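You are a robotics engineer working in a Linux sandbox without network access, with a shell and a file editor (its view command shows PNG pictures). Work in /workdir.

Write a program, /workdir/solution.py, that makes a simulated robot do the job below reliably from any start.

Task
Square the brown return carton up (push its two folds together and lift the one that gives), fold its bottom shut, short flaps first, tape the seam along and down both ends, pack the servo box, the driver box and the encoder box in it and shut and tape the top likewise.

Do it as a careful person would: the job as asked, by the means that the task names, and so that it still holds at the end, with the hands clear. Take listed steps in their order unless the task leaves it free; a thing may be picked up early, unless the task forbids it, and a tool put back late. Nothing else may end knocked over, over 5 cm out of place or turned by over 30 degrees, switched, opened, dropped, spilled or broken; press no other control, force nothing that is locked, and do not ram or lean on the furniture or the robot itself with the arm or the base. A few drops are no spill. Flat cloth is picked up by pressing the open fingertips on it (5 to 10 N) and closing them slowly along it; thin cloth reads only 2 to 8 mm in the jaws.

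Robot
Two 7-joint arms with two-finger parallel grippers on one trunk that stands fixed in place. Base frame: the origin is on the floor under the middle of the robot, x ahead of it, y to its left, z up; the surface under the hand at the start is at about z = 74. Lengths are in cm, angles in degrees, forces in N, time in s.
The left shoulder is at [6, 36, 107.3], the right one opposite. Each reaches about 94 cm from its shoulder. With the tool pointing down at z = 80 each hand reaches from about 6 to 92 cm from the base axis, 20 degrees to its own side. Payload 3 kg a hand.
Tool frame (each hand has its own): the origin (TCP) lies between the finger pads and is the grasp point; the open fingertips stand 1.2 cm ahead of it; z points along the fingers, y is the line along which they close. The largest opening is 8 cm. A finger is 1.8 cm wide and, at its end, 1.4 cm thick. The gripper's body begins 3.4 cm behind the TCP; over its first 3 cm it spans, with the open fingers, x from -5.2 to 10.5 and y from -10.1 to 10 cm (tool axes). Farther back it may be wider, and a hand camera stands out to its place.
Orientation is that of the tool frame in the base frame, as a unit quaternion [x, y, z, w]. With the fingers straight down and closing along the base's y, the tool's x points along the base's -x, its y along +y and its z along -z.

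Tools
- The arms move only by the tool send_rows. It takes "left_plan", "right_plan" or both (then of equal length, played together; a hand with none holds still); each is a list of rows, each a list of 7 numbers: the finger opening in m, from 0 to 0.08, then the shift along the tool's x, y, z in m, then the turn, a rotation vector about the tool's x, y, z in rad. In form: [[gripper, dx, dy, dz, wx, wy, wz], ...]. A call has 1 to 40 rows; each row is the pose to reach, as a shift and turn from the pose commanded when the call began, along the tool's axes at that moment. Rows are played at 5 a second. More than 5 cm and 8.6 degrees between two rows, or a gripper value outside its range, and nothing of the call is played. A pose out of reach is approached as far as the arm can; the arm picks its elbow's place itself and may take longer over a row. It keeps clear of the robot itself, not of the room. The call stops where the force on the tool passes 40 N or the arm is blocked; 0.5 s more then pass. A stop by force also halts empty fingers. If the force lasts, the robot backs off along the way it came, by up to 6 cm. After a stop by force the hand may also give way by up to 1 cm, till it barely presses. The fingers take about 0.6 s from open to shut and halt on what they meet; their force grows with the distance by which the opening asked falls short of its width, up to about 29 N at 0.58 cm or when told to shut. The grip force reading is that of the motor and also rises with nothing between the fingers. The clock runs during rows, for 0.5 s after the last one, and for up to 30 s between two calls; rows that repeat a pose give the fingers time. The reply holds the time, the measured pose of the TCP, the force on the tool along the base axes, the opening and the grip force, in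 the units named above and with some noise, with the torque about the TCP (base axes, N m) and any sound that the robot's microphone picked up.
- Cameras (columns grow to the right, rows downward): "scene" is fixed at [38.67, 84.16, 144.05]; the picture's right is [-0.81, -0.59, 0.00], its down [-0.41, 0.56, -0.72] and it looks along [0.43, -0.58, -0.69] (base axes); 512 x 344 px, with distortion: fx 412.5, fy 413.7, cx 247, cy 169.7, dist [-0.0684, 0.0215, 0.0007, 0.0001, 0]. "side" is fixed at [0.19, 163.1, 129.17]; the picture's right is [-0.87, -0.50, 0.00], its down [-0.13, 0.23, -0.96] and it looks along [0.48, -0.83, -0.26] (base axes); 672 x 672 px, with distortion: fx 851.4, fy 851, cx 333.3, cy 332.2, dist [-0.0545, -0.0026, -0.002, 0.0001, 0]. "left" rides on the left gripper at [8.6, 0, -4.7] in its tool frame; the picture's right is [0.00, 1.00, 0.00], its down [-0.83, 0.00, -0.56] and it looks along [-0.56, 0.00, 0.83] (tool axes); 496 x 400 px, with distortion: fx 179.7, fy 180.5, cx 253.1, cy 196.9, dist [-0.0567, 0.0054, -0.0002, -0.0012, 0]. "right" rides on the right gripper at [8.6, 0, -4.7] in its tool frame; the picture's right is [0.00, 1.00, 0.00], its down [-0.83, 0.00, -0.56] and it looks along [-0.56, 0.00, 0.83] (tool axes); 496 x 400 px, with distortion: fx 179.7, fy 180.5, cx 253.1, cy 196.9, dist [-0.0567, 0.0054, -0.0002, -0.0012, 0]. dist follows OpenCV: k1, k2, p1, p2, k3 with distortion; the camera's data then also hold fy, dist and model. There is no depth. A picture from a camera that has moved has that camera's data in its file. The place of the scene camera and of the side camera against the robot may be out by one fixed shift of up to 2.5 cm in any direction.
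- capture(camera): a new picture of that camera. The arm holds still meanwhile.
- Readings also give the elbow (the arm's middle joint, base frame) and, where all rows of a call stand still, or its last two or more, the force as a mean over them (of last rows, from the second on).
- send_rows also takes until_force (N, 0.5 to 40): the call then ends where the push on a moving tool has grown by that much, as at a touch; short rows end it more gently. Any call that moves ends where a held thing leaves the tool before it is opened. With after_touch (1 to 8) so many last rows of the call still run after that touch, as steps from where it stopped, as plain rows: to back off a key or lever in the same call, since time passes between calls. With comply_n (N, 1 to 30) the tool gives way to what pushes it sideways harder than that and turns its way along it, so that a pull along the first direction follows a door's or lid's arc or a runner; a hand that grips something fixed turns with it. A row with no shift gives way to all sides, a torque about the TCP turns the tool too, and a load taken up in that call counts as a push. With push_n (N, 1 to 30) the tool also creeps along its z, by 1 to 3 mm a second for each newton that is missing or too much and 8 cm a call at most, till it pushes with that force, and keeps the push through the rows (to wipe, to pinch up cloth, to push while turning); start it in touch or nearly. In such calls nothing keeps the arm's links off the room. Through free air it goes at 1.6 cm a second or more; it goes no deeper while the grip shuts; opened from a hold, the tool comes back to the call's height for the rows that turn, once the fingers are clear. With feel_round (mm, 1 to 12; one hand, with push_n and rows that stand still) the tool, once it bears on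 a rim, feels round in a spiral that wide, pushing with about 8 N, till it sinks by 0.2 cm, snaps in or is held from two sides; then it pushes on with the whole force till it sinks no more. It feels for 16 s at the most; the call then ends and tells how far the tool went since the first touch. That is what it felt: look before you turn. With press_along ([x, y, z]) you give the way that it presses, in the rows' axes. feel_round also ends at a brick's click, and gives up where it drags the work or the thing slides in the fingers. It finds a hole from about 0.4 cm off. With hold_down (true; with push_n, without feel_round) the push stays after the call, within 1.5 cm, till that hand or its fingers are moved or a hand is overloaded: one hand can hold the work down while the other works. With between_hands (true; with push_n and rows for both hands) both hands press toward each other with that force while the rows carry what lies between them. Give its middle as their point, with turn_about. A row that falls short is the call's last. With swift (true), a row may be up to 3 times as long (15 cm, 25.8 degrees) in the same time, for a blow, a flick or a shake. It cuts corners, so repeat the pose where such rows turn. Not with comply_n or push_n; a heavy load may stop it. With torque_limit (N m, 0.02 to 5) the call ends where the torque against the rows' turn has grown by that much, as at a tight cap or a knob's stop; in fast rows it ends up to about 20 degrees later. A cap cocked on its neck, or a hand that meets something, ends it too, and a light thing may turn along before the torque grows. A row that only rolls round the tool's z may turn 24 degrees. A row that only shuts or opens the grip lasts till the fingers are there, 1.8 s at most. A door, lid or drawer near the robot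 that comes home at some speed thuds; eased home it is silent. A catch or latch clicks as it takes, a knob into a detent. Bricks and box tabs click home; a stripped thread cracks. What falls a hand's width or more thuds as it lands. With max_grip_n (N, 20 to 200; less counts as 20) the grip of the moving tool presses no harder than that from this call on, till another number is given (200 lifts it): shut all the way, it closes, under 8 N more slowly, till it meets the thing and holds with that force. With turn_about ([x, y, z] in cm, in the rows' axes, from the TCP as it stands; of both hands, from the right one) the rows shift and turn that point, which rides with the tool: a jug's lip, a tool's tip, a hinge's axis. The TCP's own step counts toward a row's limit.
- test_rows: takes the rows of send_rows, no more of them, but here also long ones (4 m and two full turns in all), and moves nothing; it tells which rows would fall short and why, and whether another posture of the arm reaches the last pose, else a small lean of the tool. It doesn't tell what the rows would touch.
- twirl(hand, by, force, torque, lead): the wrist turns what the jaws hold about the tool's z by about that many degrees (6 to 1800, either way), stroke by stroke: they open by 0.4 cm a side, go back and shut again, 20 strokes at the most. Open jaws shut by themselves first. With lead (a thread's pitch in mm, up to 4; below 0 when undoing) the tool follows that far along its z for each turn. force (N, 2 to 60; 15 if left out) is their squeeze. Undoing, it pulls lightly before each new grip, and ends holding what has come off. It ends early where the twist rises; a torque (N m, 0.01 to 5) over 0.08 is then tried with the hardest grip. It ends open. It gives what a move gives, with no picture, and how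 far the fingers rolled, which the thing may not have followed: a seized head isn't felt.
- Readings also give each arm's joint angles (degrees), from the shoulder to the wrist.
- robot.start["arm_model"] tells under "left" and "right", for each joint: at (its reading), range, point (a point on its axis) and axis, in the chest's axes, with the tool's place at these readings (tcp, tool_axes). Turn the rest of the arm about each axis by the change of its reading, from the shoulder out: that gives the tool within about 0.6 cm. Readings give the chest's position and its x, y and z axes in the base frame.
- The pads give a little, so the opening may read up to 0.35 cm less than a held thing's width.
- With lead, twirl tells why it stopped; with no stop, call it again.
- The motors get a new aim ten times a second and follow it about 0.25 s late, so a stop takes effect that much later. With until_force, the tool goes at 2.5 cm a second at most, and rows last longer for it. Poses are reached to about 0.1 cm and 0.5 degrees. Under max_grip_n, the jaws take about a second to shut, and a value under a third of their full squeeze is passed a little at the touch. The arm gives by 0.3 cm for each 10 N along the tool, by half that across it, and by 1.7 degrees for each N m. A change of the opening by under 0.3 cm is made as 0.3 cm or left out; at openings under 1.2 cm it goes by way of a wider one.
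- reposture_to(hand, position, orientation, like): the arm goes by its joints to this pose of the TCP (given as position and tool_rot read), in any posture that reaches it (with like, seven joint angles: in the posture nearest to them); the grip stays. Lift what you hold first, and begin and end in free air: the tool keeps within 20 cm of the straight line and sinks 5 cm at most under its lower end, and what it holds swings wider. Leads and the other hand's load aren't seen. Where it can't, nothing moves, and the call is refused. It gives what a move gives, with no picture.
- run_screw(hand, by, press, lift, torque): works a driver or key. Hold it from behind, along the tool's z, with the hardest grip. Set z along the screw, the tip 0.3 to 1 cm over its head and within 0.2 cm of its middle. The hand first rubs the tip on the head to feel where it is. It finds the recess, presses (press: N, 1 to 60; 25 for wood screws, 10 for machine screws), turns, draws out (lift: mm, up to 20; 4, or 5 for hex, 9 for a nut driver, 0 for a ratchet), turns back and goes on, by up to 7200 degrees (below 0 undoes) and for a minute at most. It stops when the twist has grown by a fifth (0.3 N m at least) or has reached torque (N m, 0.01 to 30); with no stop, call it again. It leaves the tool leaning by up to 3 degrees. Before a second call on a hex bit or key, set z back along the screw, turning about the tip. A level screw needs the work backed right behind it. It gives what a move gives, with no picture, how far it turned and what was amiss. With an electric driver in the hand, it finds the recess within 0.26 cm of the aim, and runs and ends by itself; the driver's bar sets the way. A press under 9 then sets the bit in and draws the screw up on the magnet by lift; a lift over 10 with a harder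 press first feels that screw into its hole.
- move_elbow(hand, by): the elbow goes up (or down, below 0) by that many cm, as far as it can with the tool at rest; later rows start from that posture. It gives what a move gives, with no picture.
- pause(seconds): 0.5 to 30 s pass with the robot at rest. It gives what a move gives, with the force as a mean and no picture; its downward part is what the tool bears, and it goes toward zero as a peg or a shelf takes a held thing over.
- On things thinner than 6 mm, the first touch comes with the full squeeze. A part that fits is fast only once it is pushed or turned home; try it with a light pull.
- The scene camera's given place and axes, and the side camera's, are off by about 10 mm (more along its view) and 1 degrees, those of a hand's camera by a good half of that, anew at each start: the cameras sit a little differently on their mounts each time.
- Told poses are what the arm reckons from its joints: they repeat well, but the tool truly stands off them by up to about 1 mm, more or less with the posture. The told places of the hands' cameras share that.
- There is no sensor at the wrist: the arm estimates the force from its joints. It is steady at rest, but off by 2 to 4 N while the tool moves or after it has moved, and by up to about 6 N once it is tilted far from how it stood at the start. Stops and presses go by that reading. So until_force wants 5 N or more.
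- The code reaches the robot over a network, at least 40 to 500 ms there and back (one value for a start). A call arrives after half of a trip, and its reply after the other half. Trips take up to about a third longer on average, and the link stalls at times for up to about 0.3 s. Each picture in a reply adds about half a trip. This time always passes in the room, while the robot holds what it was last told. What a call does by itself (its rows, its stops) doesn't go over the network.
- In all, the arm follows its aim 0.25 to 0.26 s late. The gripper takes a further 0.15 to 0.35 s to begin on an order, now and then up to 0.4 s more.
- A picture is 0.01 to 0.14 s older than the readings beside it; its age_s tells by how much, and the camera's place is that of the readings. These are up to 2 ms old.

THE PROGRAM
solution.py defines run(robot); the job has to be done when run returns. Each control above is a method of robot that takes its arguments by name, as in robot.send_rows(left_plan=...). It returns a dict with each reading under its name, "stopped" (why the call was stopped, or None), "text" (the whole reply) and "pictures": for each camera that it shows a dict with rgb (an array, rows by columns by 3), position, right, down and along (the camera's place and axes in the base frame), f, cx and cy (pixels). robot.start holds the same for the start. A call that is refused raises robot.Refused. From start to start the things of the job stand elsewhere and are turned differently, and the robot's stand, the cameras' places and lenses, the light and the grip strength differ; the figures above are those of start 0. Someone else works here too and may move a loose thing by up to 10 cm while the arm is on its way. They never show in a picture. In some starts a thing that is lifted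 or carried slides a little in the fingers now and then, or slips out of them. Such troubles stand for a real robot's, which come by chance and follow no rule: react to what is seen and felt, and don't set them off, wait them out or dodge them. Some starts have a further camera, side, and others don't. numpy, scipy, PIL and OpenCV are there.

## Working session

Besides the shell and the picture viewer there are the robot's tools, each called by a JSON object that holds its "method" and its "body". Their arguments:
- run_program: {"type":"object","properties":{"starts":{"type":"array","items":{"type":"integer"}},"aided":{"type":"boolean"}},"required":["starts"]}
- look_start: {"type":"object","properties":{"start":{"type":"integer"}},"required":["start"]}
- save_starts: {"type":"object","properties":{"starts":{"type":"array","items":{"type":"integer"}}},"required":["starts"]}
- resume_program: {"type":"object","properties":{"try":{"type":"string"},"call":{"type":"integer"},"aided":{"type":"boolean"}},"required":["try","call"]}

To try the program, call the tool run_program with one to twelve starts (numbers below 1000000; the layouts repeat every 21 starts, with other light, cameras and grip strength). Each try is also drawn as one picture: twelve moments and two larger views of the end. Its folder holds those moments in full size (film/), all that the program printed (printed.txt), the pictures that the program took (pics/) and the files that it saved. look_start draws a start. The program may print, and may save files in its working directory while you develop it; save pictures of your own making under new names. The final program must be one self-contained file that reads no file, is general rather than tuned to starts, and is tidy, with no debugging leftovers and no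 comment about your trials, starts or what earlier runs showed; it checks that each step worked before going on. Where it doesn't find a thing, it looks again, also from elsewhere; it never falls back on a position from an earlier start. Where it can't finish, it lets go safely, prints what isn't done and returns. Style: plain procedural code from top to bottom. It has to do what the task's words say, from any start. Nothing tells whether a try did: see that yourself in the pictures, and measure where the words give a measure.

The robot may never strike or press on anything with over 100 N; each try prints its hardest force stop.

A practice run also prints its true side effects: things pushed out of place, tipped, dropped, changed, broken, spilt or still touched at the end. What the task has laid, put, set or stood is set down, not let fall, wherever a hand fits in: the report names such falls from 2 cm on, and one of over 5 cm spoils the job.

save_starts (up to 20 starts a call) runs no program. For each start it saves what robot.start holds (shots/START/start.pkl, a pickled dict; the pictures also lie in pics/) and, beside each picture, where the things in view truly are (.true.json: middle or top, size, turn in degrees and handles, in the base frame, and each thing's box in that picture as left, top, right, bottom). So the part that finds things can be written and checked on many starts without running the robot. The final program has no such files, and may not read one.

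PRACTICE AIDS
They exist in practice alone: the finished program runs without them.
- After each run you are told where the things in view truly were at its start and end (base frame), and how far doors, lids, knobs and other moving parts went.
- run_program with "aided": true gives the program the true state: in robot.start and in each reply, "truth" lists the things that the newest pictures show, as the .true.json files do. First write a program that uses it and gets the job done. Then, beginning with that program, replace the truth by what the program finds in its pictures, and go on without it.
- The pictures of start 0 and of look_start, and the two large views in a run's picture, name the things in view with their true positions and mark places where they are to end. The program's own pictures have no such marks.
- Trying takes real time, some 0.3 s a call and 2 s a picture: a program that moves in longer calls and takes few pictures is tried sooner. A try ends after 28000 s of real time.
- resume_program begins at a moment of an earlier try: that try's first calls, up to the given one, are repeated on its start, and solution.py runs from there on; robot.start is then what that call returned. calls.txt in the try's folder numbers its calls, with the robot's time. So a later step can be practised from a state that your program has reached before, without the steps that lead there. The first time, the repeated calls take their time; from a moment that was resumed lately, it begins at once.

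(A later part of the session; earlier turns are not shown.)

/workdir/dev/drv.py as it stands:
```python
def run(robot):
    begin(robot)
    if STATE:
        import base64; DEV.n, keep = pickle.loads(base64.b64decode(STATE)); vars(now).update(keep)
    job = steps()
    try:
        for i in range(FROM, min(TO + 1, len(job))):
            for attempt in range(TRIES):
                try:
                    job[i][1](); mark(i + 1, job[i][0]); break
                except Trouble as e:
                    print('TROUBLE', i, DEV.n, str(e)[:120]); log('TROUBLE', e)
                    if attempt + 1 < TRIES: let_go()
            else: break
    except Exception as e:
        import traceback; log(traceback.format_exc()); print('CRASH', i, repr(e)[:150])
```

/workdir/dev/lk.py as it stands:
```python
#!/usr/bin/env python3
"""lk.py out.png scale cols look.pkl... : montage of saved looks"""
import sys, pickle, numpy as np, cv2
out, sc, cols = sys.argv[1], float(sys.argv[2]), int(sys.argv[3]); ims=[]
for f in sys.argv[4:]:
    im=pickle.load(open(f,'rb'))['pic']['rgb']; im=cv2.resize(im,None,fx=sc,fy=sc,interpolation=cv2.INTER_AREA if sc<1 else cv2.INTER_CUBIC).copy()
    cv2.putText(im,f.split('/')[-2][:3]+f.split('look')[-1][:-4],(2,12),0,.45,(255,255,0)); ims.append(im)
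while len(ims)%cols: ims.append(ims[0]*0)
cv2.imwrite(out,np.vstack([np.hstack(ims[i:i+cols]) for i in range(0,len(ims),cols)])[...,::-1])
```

View /workdir/view/a.png

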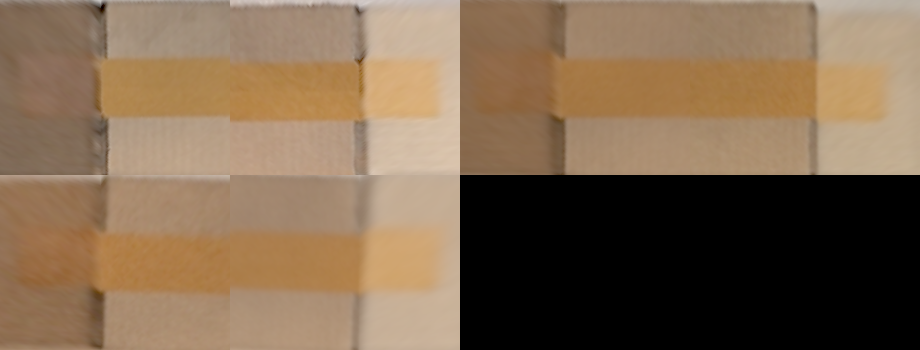

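```bash
cd /workdir && grep -E "red t_" runs/058_start1/log.txt | sed -n '3,9p' | cut -c1-170; sed -n '/^18[2-9] /p;/^19[0-9] /p' runs/058_start1/log.txt | cut -c1-120 | tail -9; sed -n '184,186p' runs/058_start1/calls.txt | cut -c1-300; python3 dev/lk.py view/a.png 1 2 $(ls runs/058_start1/look_*tape* | sed -n '7,10p')
```

```text
193 look_down:601 R82.2,-14.7,97.7 F-0,1,1 | [red t_76.7,-18.3,76.7_y41_t176]  
216 rest_both:231 L58.0,45.9,106.0 F1,-1,-0 q20,-3,-31 R56.1,-18.0,106.1 F-1,1,1 | [red t_75.7,-17.6,76.8_y39_t174]  
260 raise_elbow:216 L58.0,46.0,105.9 F0,0,1 R56.1,-18.0,106.1 F-1,1,-0 q-11,-2,31 | [red t_73.6,-16.4,76.7_y36_t176]  
290 rest_both:231 L58.0,45.9,106.0 F0,0,1 R55.9,-18.1,106.0 F-0,0,1 | [red t_72.3,-15.4,76.7_y32_t176]  
186 rest:225 | sw11.9,-7.2  
187 rest:225 R56.0,-17.9,106.0 F0,0,1 q-37,-4,56 | [red t_77.2,-18.6,76.7_y41_t176]  
188 raise_elbow:216 L58.0,46.0,106.0 F1,0,0 R56.0,-18.0,106.0 F-1,1,-0 | t_77.1,-18.5,76.7_y41_t176]  
189 carton_views:676 L57.3,31.5,110.2 F3,1,1 R57.4,4.5,110.3 F-1,-1,0 |   
192 rest:225 L58.1,46.0,106.0 F-0,1,1 |   
193 look_down:601 R82.2,-14.7,97.7 F-0,1,1 | [red t_76.7,-18.3,76.7_y41_t176]  
195 look_down:601 R79.8,-9.5,97.0 F-1,-0,-0 | t_76.6,-18.2,76.7_y41_t174]  
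197 rest_both:231 R56.1,-18.0,106.1 F-0,1,-0 | t_76.4,-18.1,76.7_y40_t175]  
198 survey:568 L59.0,46.0,107.0 F1,1,1 R58.9,-12.5,107.1 F-0,1,-0 | t_76.4,-18.2,76.7_y40_t176]  
184 432.9 s reposture_to
185 435.8 s send_rows
186 437.0 s send_rows
```

View /workdir/view/a.png

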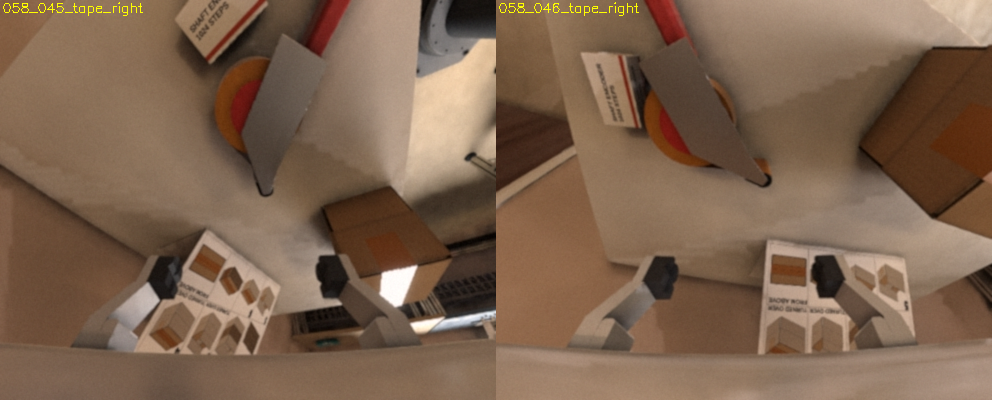

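```bash
cd /workdir && wc -l src/*.py dev/aid.py dev/drv.py && cat src/a_base.py src/b_look.py
```

```text
  233 src/a_base.py
  102 src/b_look.py
  114 src/b_model.py
  256 src/b_things.py
  645 src/c_job.py
  102 dev/aid.py
   16 dev/drv.py
 1468 total
"""Squares up the return carton, tapes its bottom, packs the three boxes and tapes its top.

Lengths are in cm, angles in degrees, forces in N; places are in the base frame.
A pose is a pair: the place of the TCP and the matrix of the tool's axes.
"""
import itertools
import math
from functools import partial
from types import SimpleNamespace

import cv2
import numpy as np
from scipy.ndimage import map_coordinates, maximum_filter
from scipy.optimize import least_squares
from scipy.spatial.transform import Rotation

X, Y, Z = np.eye(3)
HANDS = ('left', 'right')
SIDE = {'left': 1, 'right': -1}
SHOULDER = {'left': np.array([6.0, 36.0, 107.3]), 'right': np.array([6.0, -36.0, 107.3])}
REST = {'left': np.array([58.0, 46.0, 106.0]), 'right': np.array([56.0, -18.0, 106.0])}
DOWN = np.diag([-1.0, 1.0, -1.0])
TIP = 1.2                # the fingertips stand this far ahead of the TCP
FINGER_WIDTH, FINGER_THICKNESS = 1.8, 1.4
TABLE = 74.0
SITE_Y = 18.0            # both hands reach the work here

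# The carton: hinge to hinge, and the thickness of its board.
LENGTH, WIDTH, WALL, FLAP, BOARD = 20.0, 14.0, 9.1, 7.15, 0.37
# Height of the long flaps' hinges; those of the short flaps lie one board lower.
RIM = {'bottom': TABLE + 16.2, 'top': TABLE + 9.3}
FLOOR = TABLE + 0.8
BOXES = {'servo box': (10.5, 5.2, 4.2), 'driver box': (8.5, 4.6, 3.0), 'encoder box': (8.0, 5.0, 3.4)}

now = SimpleNamespace(robot=None, readings={}, pose={}, opening={}, heard=[], held={}, mount={}, seen={},
                      edge=None, site=None, carton=None, gun_home=None)


class Trouble(Exception):
    """A step did not work."""


# ------------------------------------------------------------------ geometry

def sin(degrees):
    return math.sin(math.radians(degrees))


def cos(degrees):
    return math.cos(math.radians(degrees))


def unit(vector):
    return np.asarray(vector, float) / np.linalg.norm(vector)


def turned(axis, degrees):
    return Rotation.from_rotvec(unit(axis) * math.radians(degrees)).as_matrix()


def heading(yaw):
    return np.array([cos(yaw), sin(yaw), 0.0])


def yaw_of(vector):
    return math.degrees(math.atan2(vector[1], vector[0]))


def wrapped(angle, period=360.0):
    return (angle + period / 2) % period - period / 2


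def at_height(point, height):
    return np.array([point[0], point[1], height], float)


def tool_axes(fingers, camera_side):
    z = unit(fingers)
    x = unit(camera_side - z * (camera_side @ z))
    return np.column_stack([x, np.cross(z, x), z])


def leaning(wrist_side, lean, camera_side):
    """Tool axes with the fingers down and the wrist leaning over toward wrist_side."""
    return tool_axes(-Z * cos(lean) - wrist_side * sin(lean), camera_side)


def tips_at(point, axes):
    return point - TIP * axes[:, 2], axes


def shifted(pose, shift):
    return pose[0] + shift, pose[1]


def lean_and_spin(hand, pose, wrist=-45.0):
    """Splits the tool's turn into a lean and a spin about the vertical, with the last joint near that angle."""
    turn = Rotation.from_matrix(pose[1] @ DOWN)
    _, _, z, w = turn.as_quat()
    near = yaw_of(pose[0] - SHOULDER[hand]) + wrist * SIDE[hand]
    spin = near + wrapped(2 * math.degrees(math.atan2(z, w)) - near)
    return (turn * Rotation.from_rotvec(-Z * math.radians(spin))).as_rotvec(), spin


def within_reach(hand, pose):
    place, axes = pose
    flange = place - 21.0 * axes[:, 2] - SHOULDER[hand]
    along = flange @ axes[:, 2]
    aside = np.linalg.norm(flange - along * axes[:, 2])
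    wrist = SIDE[hand] * (lean_and_spin(hand, pose)[1] - yaw_of(flange))
    return math.hypot(aside - 8.8, along) < 69.5 and -198 < wrist < 108


# ------------------------------------------------------------------ motion

def take(reply):
    """Keeps the readings and the sounds of a reply."""
    now.readings.update(reply)
    for line in reply['text'].splitlines():
        if line.startswith('heard:'):
            now.heard += [sound.strip() for sound in line[6:].split(',')]
    return reply


def measured(hand):
    return (np.array(now.readings[hand + '_position'], float),
            Rotation.from_quat(now.readings[hand + '_tool_rot']).as_matrix())


def force(hand):
    return np.array(now.readings[hand + '_force'], float)


def corners(hand, poses):
    """Place, lean and spin, as one vector, of the present pose and of each of the given ones."""
    lean, spin = lean_and_spin(hand, now.pose[hand], now.readings[hand + '_joint angles'][6])
    vectors = [np.r_[now.pose[hand][0], lean, spin]]
    for pose in poses:
        lean, within_range = lean_and_spin(hand, pose)
        change = wrapped(within_range - spin)
        spin = spin + change if abs(change) < 30 else within_range
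        vectors.append(np.r_[pose[0], lean, spin])
    return np.array(vectors)


def follow(step=4.0, turn=8.0, until_force=None, **waypoints):
    """Moves the named hands together through their lists of poses; tells whether a touch ended it."""
    ways = {hand: corners(hand, poses) for hand, poses in waypoints.items()}
    legs = np.diff(list(ways.values()), axis=1)
    turns = np.degrees(np.linalg.norm(legs[..., 3:6], axis=2)) + abs(legs[..., 6])
    counts = np.maximum(np.linalg.norm(legs[..., :3], axis=2) / step, turns / turn).max(axis=0)
    counts = np.maximum(1, np.ceil(counts - 1e-6)).astype(int)
    paths = {}
    for hand, way in ways.items():
        rows = np.vstack([np.linspace(way[i], way[i + 1], count + 1)[1:] for i, count in enumerate(counts)])
        paths[hand] = [(row[:3], Rotation.from_rotvec(row[3:6]).as_matrix() @ turned(Z, row[6]) @ DOWN) for row in rows]
    options = {'until_force': until_force} if until_force else {}
    for first in range(0, counts.sum(), 40):
        plans = {}
        for hand, path in paths.items():
            place, axes = now.pose[hand]
            plans[hand + '_plan'] = [
                [now.opening[hand] / 100, *map(float, axes.T @ (pose[0] - place) / 100),
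                 *map(float, Rotation.from_matrix(axes.T @ pose[1]).as_rotvec())] for pose in path[first:first + 40]]
            now.pose[hand] = path[first:first + 40][-1]
        stopped = take(now.robot.send_rows(**plans, **options))['stopped']
        short = [hand for hand in paths if np.linalg.norm(measured(hand)[0] - now.pose[hand][0]) > 2.0]
        if stopped or short:
            now.pose.update({hand: measured(hand) for hand in paths})
            if until_force and stopped:
                return True
            raise Trouble(stopped or 'the %s hand fell short of its place' % short[0])
    return False


def move(hand, *poses, **options):
    return follow(**{hand: poses}, **options)


def move_both(*pairs, **options):
    follow(left=[pair[0] for pair in pairs], right=[pair[1] for pair in pairs], **options)


def both_shifted(pair, shift):
    return [shifted(pose, shift) for pose in pair]


def set_jaws(hand, opening, max_grip=200):
    now.opening[hand] = opening
    take(now.robot.send_rows(**{hand + '_plan': [[opening / 100, 0, 0, 0, 0, 0, 0]] * 2}, max_grip_n=max_grip))
    return now.readings[hand + '_opening']


def over_the_top(hand, pose, height):
    """Waypoints: straight up, across at that height or more, and down to the pose."""
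    now.pose[hand] = measured(hand)
    return [(at_height(place, max(place[2], height)), axes) for place, axes in (now.pose[hand], pose)] + [pose]


def travel(hand, pose, height=102.0):
    move(hand, *over_the_top(hand, pose, height))


def travel_both(pair, height=102.0):
    follow(**{hand: over_the_top(hand, pose, height) for hand, pose in zip(HANDS, pair)})


def raise_elbow(hand):
    """Brings an elbow that has strayed to one side back over the arm."""
    joints = now.readings[hand + '_joint angles']
    if abs(joints[2]) < 20:
        return
    bearing = yaw_of(now.pose[hand][0] - SHOULDER[hand])
    like = [bearing, 25.0, 0.0, 95.0, 0.0, 60.0, SIDE[hand] * (lean_and_spin(hand, now.pose[hand])[1] - bearing)]
    try:
        take(now.robot.reposture_to(hand=hand, position=now.pose[hand][0].tolist(), like=like,
                                    orientation=Rotation.from_matrix(now.pose[hand][1]).as_quat().tolist()))
    except now.robot.Refused:
        return
    now.pose[hand] = measured(hand)


def rest(hand):
    now.opening[hand] = 8.0
    travel(hand, (REST[hand], DOWN))
    raise_elbow(hand)


def rest_both():
    now.opening.update(left=8.0, right=8.0)
    travel_both([(REST[hand], DOWN) for hand in HANDS])
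    for hand in HANDS:
        raise_elbow(hand)


# ------------------------------------------------------------------ pictures

CAMERA = np.array([8.6, 0.0, -4.7])    # in the tool's frame
CAMERA_SLANT = 34.2
# Eye and target of the left and of the right camera. The views differ in heading and slant.
SURVEY = [
    (((50, 46, 111), (72, 46, 74)), ((50, -14, 111), (72, -10, 74))),
    (((56, 70, 108), (76, 48, 74)), ((56, 8, 108), (76, -10, 74))),
    (((74, 72, 106), (76, 48, 74)), ((59, -14, 109), (65, -12, 74))),
    (((66, 38, 112), (72, 35, 74)), ((70, -26, 105), (75, 0, 74))),
    (((54, 24, 108), (74, 48, 74)), ((56, -30, 106), (76, -4, 74))),
    (((50, 38, 102), (88, 30, 78)), ((50, -6, 102), (88, 12, 78))),
]


def looking(eye, target):
    """The pose in which a hand's camera at eye shows the target a little above the picture's middle."""
    sight = np.subtract(target, eye, dtype=float)
    back = -unit(at_height(sight, 0.0))
    axes = leaning(back, math.degrees(math.acos(-unit(sight)[2])) + 8 - CAMERA_SLANT, back)
    return eye - axes @ CAMERA, axes


def picture(hand, shot):
    """A hand camera's picture without distortion, with its colours and edges worked out."""
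    lens = np.array([[shot['f'], 0, shot['cx']], [0, shot['fy'], shot['cy']], [0, 0, 1]])
    rows, columns = shot['rgb'].shape[:2]
    maps = cv2.initUndistortRectifyMap(lens, np.array(shot['dist'], float), None, lens, (columns, rows), cv2.CV_32F)
    rgb = cv2.remap(np.asarray(shot['rgb'], np.float32), *maps, cv2.INTER_CUBIC, borderMode=cv2.BORDER_REPLICATE)
    y, x = np.mgrid[:rows, :columns]
    x, y = abs(x - shot['cx']) / shot['f'], (y - shot['cy']) / shot['fy']
    clear = (y < np.where(x < 0.25, 0.62, 0.22)).astype(np.float32)    # the fingers and the hand hide the rest
    clear[[0, -1]] = clear[:, [0, -1]] = 0
    light = cv2.GaussianBlur(np.maximum(rgb, 0), (0, 0), 0.7) + 10
    channels = np.float32([[1 / 3, 1, 0], [1 / 3, -1, 1], [1 / 3, 0, -1]])    # grey, red - green, green - blue
    slope = (cv2.Sobel(light, -1, 1, 0) + 1j * cv2.Sobel(light, -1, 0, 1)) / (8 * cv2.GaussianBlur(light, (0, 0), 3))
    slope = slope @ (channels * np.float32([1, 2.5, 2.5]))
    view = SimpleNamespace(hand=hand, lens=lens, rgb=rgb, clear=clear, colour=np.log(light) @ channels,
                           told_eye=np.array(shot['position'], float),
                           told_axes=np.column_stack([shot['right'], shot['down'], shot['along']]))
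    # Edges as complex numbers of twice their normal's angle: their strength, and that levelled off at 1.
    view.edges = (slope ** 2).sum(axis=2) * clear
    view.lines = view.edges / ((abs(slope) ** 2).sum(axis=2) + 0.025 ** 2)
    mount_camera(view, now.mount[hand])
    return view


def mount_camera(view, mount):
    """Corrects the camera's told place by a shift and a turn, both in its own axes."""
    view.eye = view.told_eye + view.told_axes @ mount[:3]
    view.axes = view.told_axes @ Rotation.from_rotvec(np.radians(mount[3:])).as_matrix()


def photo(hand):
    return picture(hand, take(now.robot.capture(camera=hand))['pictures'][hand])


def pixels(view, points):
    """Where points show in a picture, as complex numbers: column and row."""
    seen = (points - view.eye) @ (view.lens @ view.axes.T).T
    return (seen[..., 0] + 1j * seen[..., 1]) / np.maximum(seen[..., 2], 1.0)


def values_at(image, spots):
    rows, columns = image.shape[:2]
    return image[np.clip(spots.imag + 0.5, 0, rows - 1).astype(int), np.clip(spots.real + 0.5, 0, columns - 1).astype(int)]


def calibrate(views):
    """Finds how one camera truly sits on its hand, from marks that pairs of its views share."""
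    sift = cv2.SIFT_create(nfeatures=1500, contrastThreshold=0.012, enable_precise_upscale=True)
    marks = []
    for view in views:
        grey = cv2.normalize(np.sqrt(np.maximum(view.rgb.mean(axis=2), 0)), None, 0, 255, cv2.NORM_MINMAX, cv2.CV_8U)
        spots, looks = sift.detectAndCompute(grey, view.clear.astype(np.uint8))
        rays = np.array([(*spot.pt, 1.0) for spot in spots]) @ np.linalg.inv(view.lens).T
        marks.append((rays / np.linalg.norm(rays, axis=1)[:, None], looks))
    pairs = []
    for i, j in itertools.combinations(range(len(views)), 2):
        matches = [(best.queryIdx, best.trainIdx) for best, second in cv2.BFMatcher().knnMatch(marks[i][1], marks[j][1], 2)
                   if best.distance < 0.8 * second.distance]
        first, second = np.array(matches, int).reshape(-1, 2).T
        pairs.append((views[i], marks[i][0][first], views[j], marks[j][0][second]))

    def misses(mount):
        """How far the two rays to each mark pass each other, in pixels."""
        for view in views:
            mount_camera(view, mount)
        errors = []
        for one, rays, other, other_rays in pairs:
            base, a, b = unit(other.eye - one.eye), rays @ one.axes.T, other_rays @ other.axes.T
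            errors.append(np.cross(a, b) @ base * one.lens[0, 0] / np.sqrt(2.0001 - (a @ base) ** 2 - (b @ base) ** 2))
        return np.concatenate(errors)

    mount = np.zeros(6)
    for scale in (3.0, 1.0, 0.3):
        mount = least_squares(lambda mount: np.r_[misses(mount), 0.3 * mount], mount, loss='cauchy', f_scale=scale).x
    if np.sum(abs(misses(mount)) < 0.6) < 60 or abs(mount).max() > 3:
        raise Trouble('the camera on the %s hand could not be calibrated' % views[0].hand)
    now.mount[views[0].hand] = mount
```

```bash
cd /workdir && cat src/b_model.py src/b_things.py
```

```text
# ------------------------------------------------------------------ fitting shapes to pictures
# A shape is a function that gives blocks in a thing's own frame, each a corner and three edges.
# A fit is a vector: x, y and yaw of that frame, then the arguments of the shape.

def block(x, y, z):
    """An upright block between those pairs of limits."""
    return np.vstack([[x[0], y[0], z[0]], np.diag([x[1] - x[0], y[1] - y[0], z[1] - z[0]])])


def placed(shape, fit):
    blocks = np.array(shape(*fit[3:]), float) @ turned(Z, fit[2]).T
    blocks[:, 0, :2] += fit[:2]
    return blocks


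def outline(view, blocks, spacing):
    """Marks along the edges that the view shows: their blocks, their places in them and their edges' axes."""
    inverse = np.linalg.inv(blocks[:, 1:])
    eyes = np.einsum('bi,bij->bj', view.eye - blocks[:, 0], inverse)
    sizes = np.linalg.norm(blocks[:, 1:], axis=2)
    marks = []
    for number, axis, first, second in itertools.product(range(len(blocks)), range(3), (0, 1), (0, 1)):
        others = [(axis + 1) % 3, (axis + 2) % 3]
        facing = sum((eyes[number, other] - side) * (side - 0.5) > 0 for other, side in zip(others, (first, second)))
        if sizes[number, axis] > 0.8 and (facing == 1 or facing == 2 and sizes[number].min() > 1):
            count = math.ceil(sizes[number, axis] / spacing)
            marks += [(number, axis, *np.roll([(k + 0.5) / count, first, second], axis)) for k in range(count)]
    marks = np.array(marks)
    points = on_blocks(blocks, marks)[0]
    starts = np.einsum('mbi,bij->mbj', points[:, None] - blocks[:, 0], inverse)
    inset = np.minimum(0.05 / sizes, 0.49)
    crossings = (np.array([inset, 1 - inset])[:, None] - starts) / (eyes - starts + 1e-9)
    hidden = np.maximum(crossings.min(axis=0).max(axis=2), 0) < np.minimum(crossings.max(axis=0).min(axis=2), 1)
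    return marks[~hidden.any(axis=1) & (values_at(view.clear, pixels(view, points)) > 0)]


def on_blocks(blocks, marks):
    """The places of the marks and the directions of their edges."""
    numbers, axes = marks[:, :2].astype(int).T
    edges = blocks[numbers, 1 + axes]
    return (blocks[numbers, 0] + np.einsum('mi,mij->mj', marks[:, 2:], blocks[numbers, 1:]),
            edges / np.linalg.norm(edges, axis=1)[:, None])


def normals_at(view, points, directions):
    """The normals of edges in the picture, and the pixels to a cm along them."""
    ahead = (pixels(view, points + 0.1 * directions) - pixels(view, points)) * 10
    return 1j * ahead / (abs(ahead) + 1e-9), abs(ahead)


def support(views, shape, fit):
    """How well the pictures' edges agree with the shape's, from about 0 for chance to 1."""
    blocks, agreement, length = placed(shape, fit), 0.0, 1e-9
    for view in views:
        points, directions = on_blocks(blocks, outline(view, blocks, 0.7))
        normals, scale = normals_at(view, points, directions)
        agreement += scale @ (values_at(view.lines, pixels(view, points)) / normals ** 2).real
        length += scale.sum()
    return agreement / length


def settle(views, shape, fit, spread):
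    """Pulls a fit onto the nearest edges in the pictures; spread tells how far each of its numbers may stray."""
    start = fit = np.array(fit, float)
    for reach in (5.0, 3.5, 2.5, 2.0):
        blocks, aims = placed(shape, fit), []
        offsets = np.arange(-reach, reach + 0.1, 0.5)
        for view in views:
            marks = outline(view, blocks, 0.6)
            points, directions = on_blocks(blocks, marks)
            normals, scale = normals_at(view, points, directions)
            across = pixels(view, points)[:, None] + normals[:, None] * offsets
            edges = map_coordinates(view.edges, [across.imag, across.real], order=1)
            profile = np.sqrt(np.maximum((edges / normals[:, None] ** 2).real, 0))
            before, peak, after = profile[:, :-2], profile[:, 1:-1], profile[:, 2:]
            merit = (peak > before) * (peak >= after) * peak / (peak + 0.05) * np.exp(-(offsets[1:-1] / reach) ** 2)
            best = np.arange(len(marks)), merit.argmax(axis=1)
            nudge = 0.25 * (after - before)[best] / np.maximum((2 * peak - before - after)[best], 1e-9)
            aims.append((view, marks, across[:, 1:-1][best] + np.clip(nudge, -0.3, 0.3) * normals, normals,
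                         merit[best] ** 2 * scale / 5))

        def errors(fit):
            blocks = placed(shape, fit)
            misses = [((pixels(view, on_blocks(blocks, marks)[0]) - spots) / normals).real / (0.25 * reach)
                      for view, marks, spots, normals, _ in aims]
            return np.concatenate([np.sqrt(aim[4] * np.log1p(miss ** 2)) * np.sign(miss)
                                   for aim, miss in zip(aims, misses)] + [(fit - start) / spread])

        fit = least_squares(errors, fit, x_scale=spread, max_nfev=12).x
    return fit


def search(views, shape, guess, reach, turns, keep=4):
    """The likeliest fits within reach of the guess in x and y, turned by one of those angles from it."""
    xs, ys = (np.arange(-extent, extent + 0.1, 0.6) for extent in np.broadcast_to(reach, 2))
    shifts = np.stack(np.meshgrid(xs, ys, [0.0], indexing='ij'), axis=-1).astype(np.float32)
    scores = np.zeros((len(turns), len(xs), len(ys)))
    for view in views:
        lines = cv2.GaussianBlur(view.lines.real, (0, 0), 1.5) + 1j * cv2.GaussianBlur(view.lines.imag, (0, 0), 1.5)
        for score, turn in zip(scores, turns):
            blocks = placed(shape, np.r_[guess[:2], guess[2] + turn, guess[3:]])
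            points, directions = on_blocks(blocks, outline(view, blocks, 2.0))
            normals, scale = normals_at(view, points, directions)
            score += (values_at(lines, pixels(view, shifts + points)) @ (scale / normals ** 2)).real
    peaks = np.argwhere(scores == maximum_filter(scores, 5))
    peaks = peaks[np.argsort(-scores[tuple(peaks.T)])[:keep]]
    return [np.r_[guess[0] + xs[i], guess[1] + ys[j], guess[2] + turns[k], guess[3:]] for k, i, j in peaks]


def best_fit(views, shape, guesses, spread):
    fits = [settle(views, shape, guess, spread) for guess in guesses]
    return max(((support(views, shape, fit), fit) for fit in fits), key=lambda pair: pair[0])


# ------------------------------------------------------------------ finding the things

GUN, FLAT = 'tape gun', 'flat carton'
# How far the left, right, far and near flap are folded in.
UNFOLDED, FOLDED, SHUT, SPREAD = (0, 0, 0, 0), (88, 88, 38, 38), (90, 90, 90, 90), (-65, -65, -52, -52)
GUN_HUB = np.array([3.7, 0.92, TABLE + 5.35])
DEPTH = WALL / 2 + FLAP    # from the middle of the walls to the tips of unfolded flaps
TOPS = {**{name: size[2] for name, size in BOXES.items()}, GUN: 5.35, FLAT: 0.9}


def ring(centre, radius):
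    points = [centre + radius * heading(angle) for angle in np.linspace(0, 360, 17)]
    return [np.array([a, b - a, 0.02 * unit(a - centre), 0.02 * Z]) for a, b in zip(points, points[1:])]


def shape_of(name, ground=TABLE):
    if name == GUN:
        blocks = [block((-15.25, -2.5), (-2.82, -0.78), (TABLE + 1.75, TABLE + 4.05))]
        blocks += ring(GUN_HUB, 3.62) + ring(GUN_HUB, 5.35)
    elif name == FLAT:
        blocks = [block(np.array([-0.5, 0.5]) * (LENGTH + WIDTH), (-DEPTH, DEPTH), (TABLE, TABLE + TOPS[name]))]
    else:    # a box, with a stripe along its lid
        length, width, height = BOXES[name]
        ends, top = (-length / 2, length / 2), ground + height
        blocks = [block(ends, (-width / 2, width / 2), (ground, top)),
                  block(ends, (-0.43 * width, -0.335 * width), (top, top + 0.02))]
    return lambda: blocks


def thing_at(centre, yaw, **more):
    along = heading(yaw)
    return SimpleNamespace(centre=at_height(centre, 0.0), yaw=yaw, along=along, across=np.cross(along, Z), **more)


def colours_at(view, points):
    """The colours of those points, and NaN where the view does not show them."""
    spots = pixels(view, points)
    shown = (values_at(view.clear, spots) > 0) & ((points - view.eye) @ view.axes[:, 2] > 5)
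    return np.where(shown[..., None], values_at(view.colour, spots), np.nan)


def from_above(views, height):
    """A grid over the table at that height, and its colours against the table's own."""
    xs, ys = np.arange(now.edge, now.edge + 46, 0.5), np.arange(-42, 86, 0.5)
    grid = np.stack(np.meshgrid(xs, ys, [TABLE + height], indexing='ij'), axis=-1)[:, :, 0]
    total, count = np.zeros(grid.shape), np.full(grid.shape[:2], 0.05)
    for view in views:
        colours = colours_at(view, grid)
        shown = np.isfinite(colours[..., 0])
        table = colours[shown & (abs(grid[..., 0] - now.edge - 16) < 13) & (abs(grid[..., 1] - 30) < 52)]
        if len(table) > 100:
            palest = table[np.argsort(table[:, 1] + table[:, 2])[len(table) // 20:len(table) // 3]]
            weight = shown * (30 / np.linalg.norm(grid - view.eye, axis=2)) ** 3
            total += weight[..., None] * np.nan_to_num(colours - np.median(palest, axis=0))
            count += weight
    return grid, total / count[..., None]


def likeness(views, name):
    """A grid over the table, and how much that thing's colours show round each of its places, 1 being plenty."""
    def blurred(image, radius):
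        return cv2.GaussianBlur(image, (0, 0), 2 * radius, borderType=cv2.BORDER_CONSTANT)

    grid, colours = from_above(views, TOPS[name])
    red, yellow = colours[..., 1], colours[..., 2]
    if name == 'servo box':
        score = blurred(np.clip(-2 * np.maximum(red, yellow), 0, 0.5), 2)
    elif name == 'driver box':
        score = blurred(np.clip(2 * np.minimum(-red, yellow + 0.05), 0, 0.5), 2)
    elif name == 'encoder box':    # white, with a red stripe
        ground = cv2.morphologyEx(red, cv2.MORPH_OPEN, np.ones((5, 5)))
        white = maximum_filter(np.hypot(ground, yellow), 5) < 0.22
        score = 20 * blurred(np.clip(red - ground - 0.04, 0, 0.2) * white, 1.5)
    elif name == GUN:
        score = blurred(np.clip(red - yellow, 0, 0.6), 3)
    else:
        score = blurred(np.exp(-((red - 0.17) ** 2 + (yellow - 0.22) ** 2) / 0.12 ** 2), 7)
    return grid, score


def slit_darkness(views, flat):
    """How dark the slits between the flaps are where they should lie."""
    ends = np.r_[np.arange(5.5, 11, 0.5), -np.arange(5.5, 11, 0.5)]
    points = (at_height(flat.centre, TABLE + 1.3) + ends[:, None, None] * flat.across
              + ((WIDTH - LENGTH) / 2 + np.arange(-1.2, 1.3, 0.1))[:, None] * flat.along)
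    greys = np.concatenate([colours_at(view, points)[..., 0] for view in views])
    greys = greys[np.isfinite(greys).all(axis=1)]
    return np.sum(np.median(greys, axis=1) - greys.min(axis=1))


def spot(views, name, *places):
    """Where the views show that thing lying on the table, at one of those places or elsewhere, or None."""
    grid, colour = likeness(views, name)
    peaks = (colour == maximum_filter(colour, 11)) & (colour > 0.04)
    for place in [*places, *grid[peaks][np.argsort(-colour[peaks])[:4]]]:
        place = at_height(place, TABLE + TOPS[name])
        near = [view for view in views if np.isfinite(colours_at(view, place)[0])]
        near = sorted(near, key=lambda view: np.linalg.norm(view.eye - place))[:4]
        if not near:
            continue
        turns = np.arange(0, 180 if name == FLAT else 360, 10 if name in BOXES else 5)
        guesses = search(near, shape_of(name), np.r_[place[:2], 0.0], 3.0 if name in BOXES else 6.0, turns)
        score, fit = best_fit(near, shape_of(name), guesses, [2, 2, 10])
        hue = colour[np.linalg.norm(grid[..., :2] - fit[:2], axis=2) < 2].max(initial=0)
        if score > 0.55 and hue > 0.04:
            both_ways = [thing_at(fit, wrapped(fit[2] + turn), score=score, hue=hue) for turn in (0, 180)]
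            now.seen[name] = max(both_ways, key=lambda flat: slit_darkness(near, flat)) if name == FLAT else both_ways[0]
            return now.seen[name]
    return None


def survey(shift=0.0):
    """Pictures of the whole table from both hands."""
    rest_both()
    views = []
    for pair in SURVEY:
        move_both([looking(np.add(eye, [0, shift, abs(shift)]), target) for eye, target in pair])
        views += [photo(hand) for hand in HANDS]
    rest_both()
    return views


def find_table():
    """Calibrates both cameras, finds the table's front edge and chooses the site of the work."""
    def edge():
        return [block((0, 0.02), (-35, 45), (TABLE - 0.02, TABLE))]

    views = survey()
    for hand in HANDS:
        calibrate([view for view in views if view.hand == hand])
    guesses = search(views, edge, np.array([55.0, SITE_Y, 0.0]), (11.4, 0), np.arange(-6, 7), keep=3)
    score, fit = best_fit(views, edge, guesses, [1, 0.01, 2])
    if score < 0.3:
        raise Trouble("the table's edge was not seen")
    now.edge, now.site = fit[0], np.array([fit[0] + 9.5, SITE_Y, 0.0])
    for name in TOPS:
        spot(views, name)


def hand_for(place):
    return 'left' if place[1] > SITE_Y else 'right'


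def look_down(hand, place, back, up, bearing=0.0):
    """A picture of that place from so far back toward the shoulder, or round from there, and so far up."""
    target = at_height(place, TABLE + 2)
    away = heading(yaw_of(target - SHOULDER[hand]) + bearing)
    poses = [looking(target - (back + more) * away + up * Z, target) for more in range(30)]
    now.opening[hand] = 8.0
    travel(hand, next((pose for pose in poses if within_reach(hand, pose)), poses[-1]))
    return photo(hand)


def find(name):
    """Looks closely at a thing where it was last seen, and over the whole table when it is not there."""
    back, up = (9, 18) if name in BOXES else (12, 25)
    for shift in (0, 0, 3, -3):
        if name in now.seen:
            expected = now.seen.pop(name).centre
            hand = {GUN: 'right', FLAT: 'left'}.get(name) or hand_for(expected)
            views = [look_down(hand, expected, back, up, bearing) for bearing in (-45 * SIDE[hand], 0)]
            thing = spot(views, name, expected)
            if thing and np.linalg.norm(thing.centre - expected) < 6:
                return thing
        if name not in now.seen:
            spot(survey(shift), name)
    raise Trouble('the %s was not found' % name)


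def hinges(carton, end, short):
    """The hinge's middle and the outward direction of the left hand's flap and of the right hand's."""
    out, half = (carton.along, LENGTH / 2) if short else (carton.across, WIDTH / 2)
    middle = at_height(carton.centre, RIM[end] - BOARD * short)
    return [(middle + half * out, out), (middle - half * out, -out)]


def carton_shape(state):
    """The carton lying on a long wall, open or with its far end shut, or standing with its bottom or top up."""
    half_x, half_y = LENGTH / 2 + BOARD, WIDTH / 2 + BOARD

    def lying(shear):
        body = block((-half_x, half_x), (-DEPTH if state == 'open' else -WALL / 2 - BOARD, DEPTH), (TABLE, TABLE + 2 * half_y))
        body[0, 0] -= WIDTH / 2 * sin(shear)
        body[3] = WIDTH * X * sin(shear) + (WIDTH * cos(shear) + 2 * BOARD) * Z
        return [body]

    def standing(shear, *folds):
        blocks = [block((-half_x, half_x), (-half_y, half_y), (TABLE, RIM[state]))]
        flaps = [flap for short in (True, False) for flap in hinges(thing_at(0 * X, 0), state, short)]
        for (hinge, out), fold, length in zip(flaps, folds, (WIDTH, WIDTH, LENGTH, LENGTH)):
            side = np.cross(Z, out) * (length - 0.5)
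            blocks.append([hinge - side / 2, side, FLAP * (Z * cos(fold) - out * sin(fold)),
                           BOARD * (out * cos(fold) + Z * sin(fold))])
        return np.array(blocks) @ np.array([X, Y + X * sin(shear), Z])

    return standing if state in RIM else lying


def fit_carton(views, state, expected, folds, reach):
    shape = carton_shape(state)
    spread = [2, 2, 10, 2] + [15] * 4 if state in RIM else [2, 2, 10, 8]
    guesses = []
    for shear in range(-87, 15, 6) if state == 'open' else [0]:
        guesses += search(views, shape, np.r_[expected.centre[:2], expected.yaw, shear, folds], reach,
                          np.arange(-reach, reach + 1) * 4, keep=3)
    guesses = sorted(guesses, key=lambda guess: -support(views, shape, guess))[:5]
    for guess in guesses:
        for i in range(4, len(guess)):
            options = [np.r_[guess[:i], fold, guess[i + 1:]] for fold in np.arange(-78, 100, 6)]
            guess[:] = max(options, key=lambda fit: support(views, shape, fit) - 4e-4 * abs(fit[i] - folds[i - 4]))
    score, fit = best_fit(views, shape, guesses, spread)
    return thing_at(fit, fit[2], shear=fit[3], folds=fit[4:], score=score, views=views, state=state)


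def carton_views(state, centre, yaw, round_by=0.0):
    """Two pictures from opposite corners; the left hand takes both while the right holds the gun."""
    top = RIM.get(state, TABLE + 11)
    target = at_height(centre, (TABLE + top) / 2 + 2)
    offsets = [(-17, 21), (-17, -21)] if yaw < 130 else [(-20, 15), (12, 21)]
    if yaw < 130 and 'right' not in now.held:
        round_by += np.clip(yaw - 90, -20, 25)
    poses = [looking(at_height(centre, top + 22) + turned(Z, round_by) @ [*offset, 0], target) for offset in offsets]
    now.opening['left'] = 8.0
    if 'right' not in now.held:
        now.opening['right'] = 8.0
        travel_both(poses)
        return [photo(hand) for hand in HANDS]
    views = []
    for pose in poses[::-1]:
        travel('left', pose)
        views.append(photo('left'))
    return views


def find_carton(state, folds=(), centre=None, yaw=90.0):
    """Finds the carton in that state near that place, or else near the site, with how far its flaps are folded."""
    expected = thing_at(now.site if centre is None else centre, yaw)
    for round_by, reach in ((0, 5), (15, 12), (-15, 12)):
        carton = fit_carton(carton_views(state, expected.centre, yaw, round_by), state, expected, folds, reach)
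        if carton.score > 0.45:
            return carton
    raise Trouble('the carton was not found as it should be')


def check_carton(*description):
    """Finds the carton after a step and keeps the result for the next."""
    now.carton = find_carton(*description)
    return now.carton


def look_at_carton(*description):
    """The carton as the last check found it if nothing has touched it since, or else as it is found anew."""
    carton, now.carton = now.carton, None
    return carton or find_carton(*description)
```

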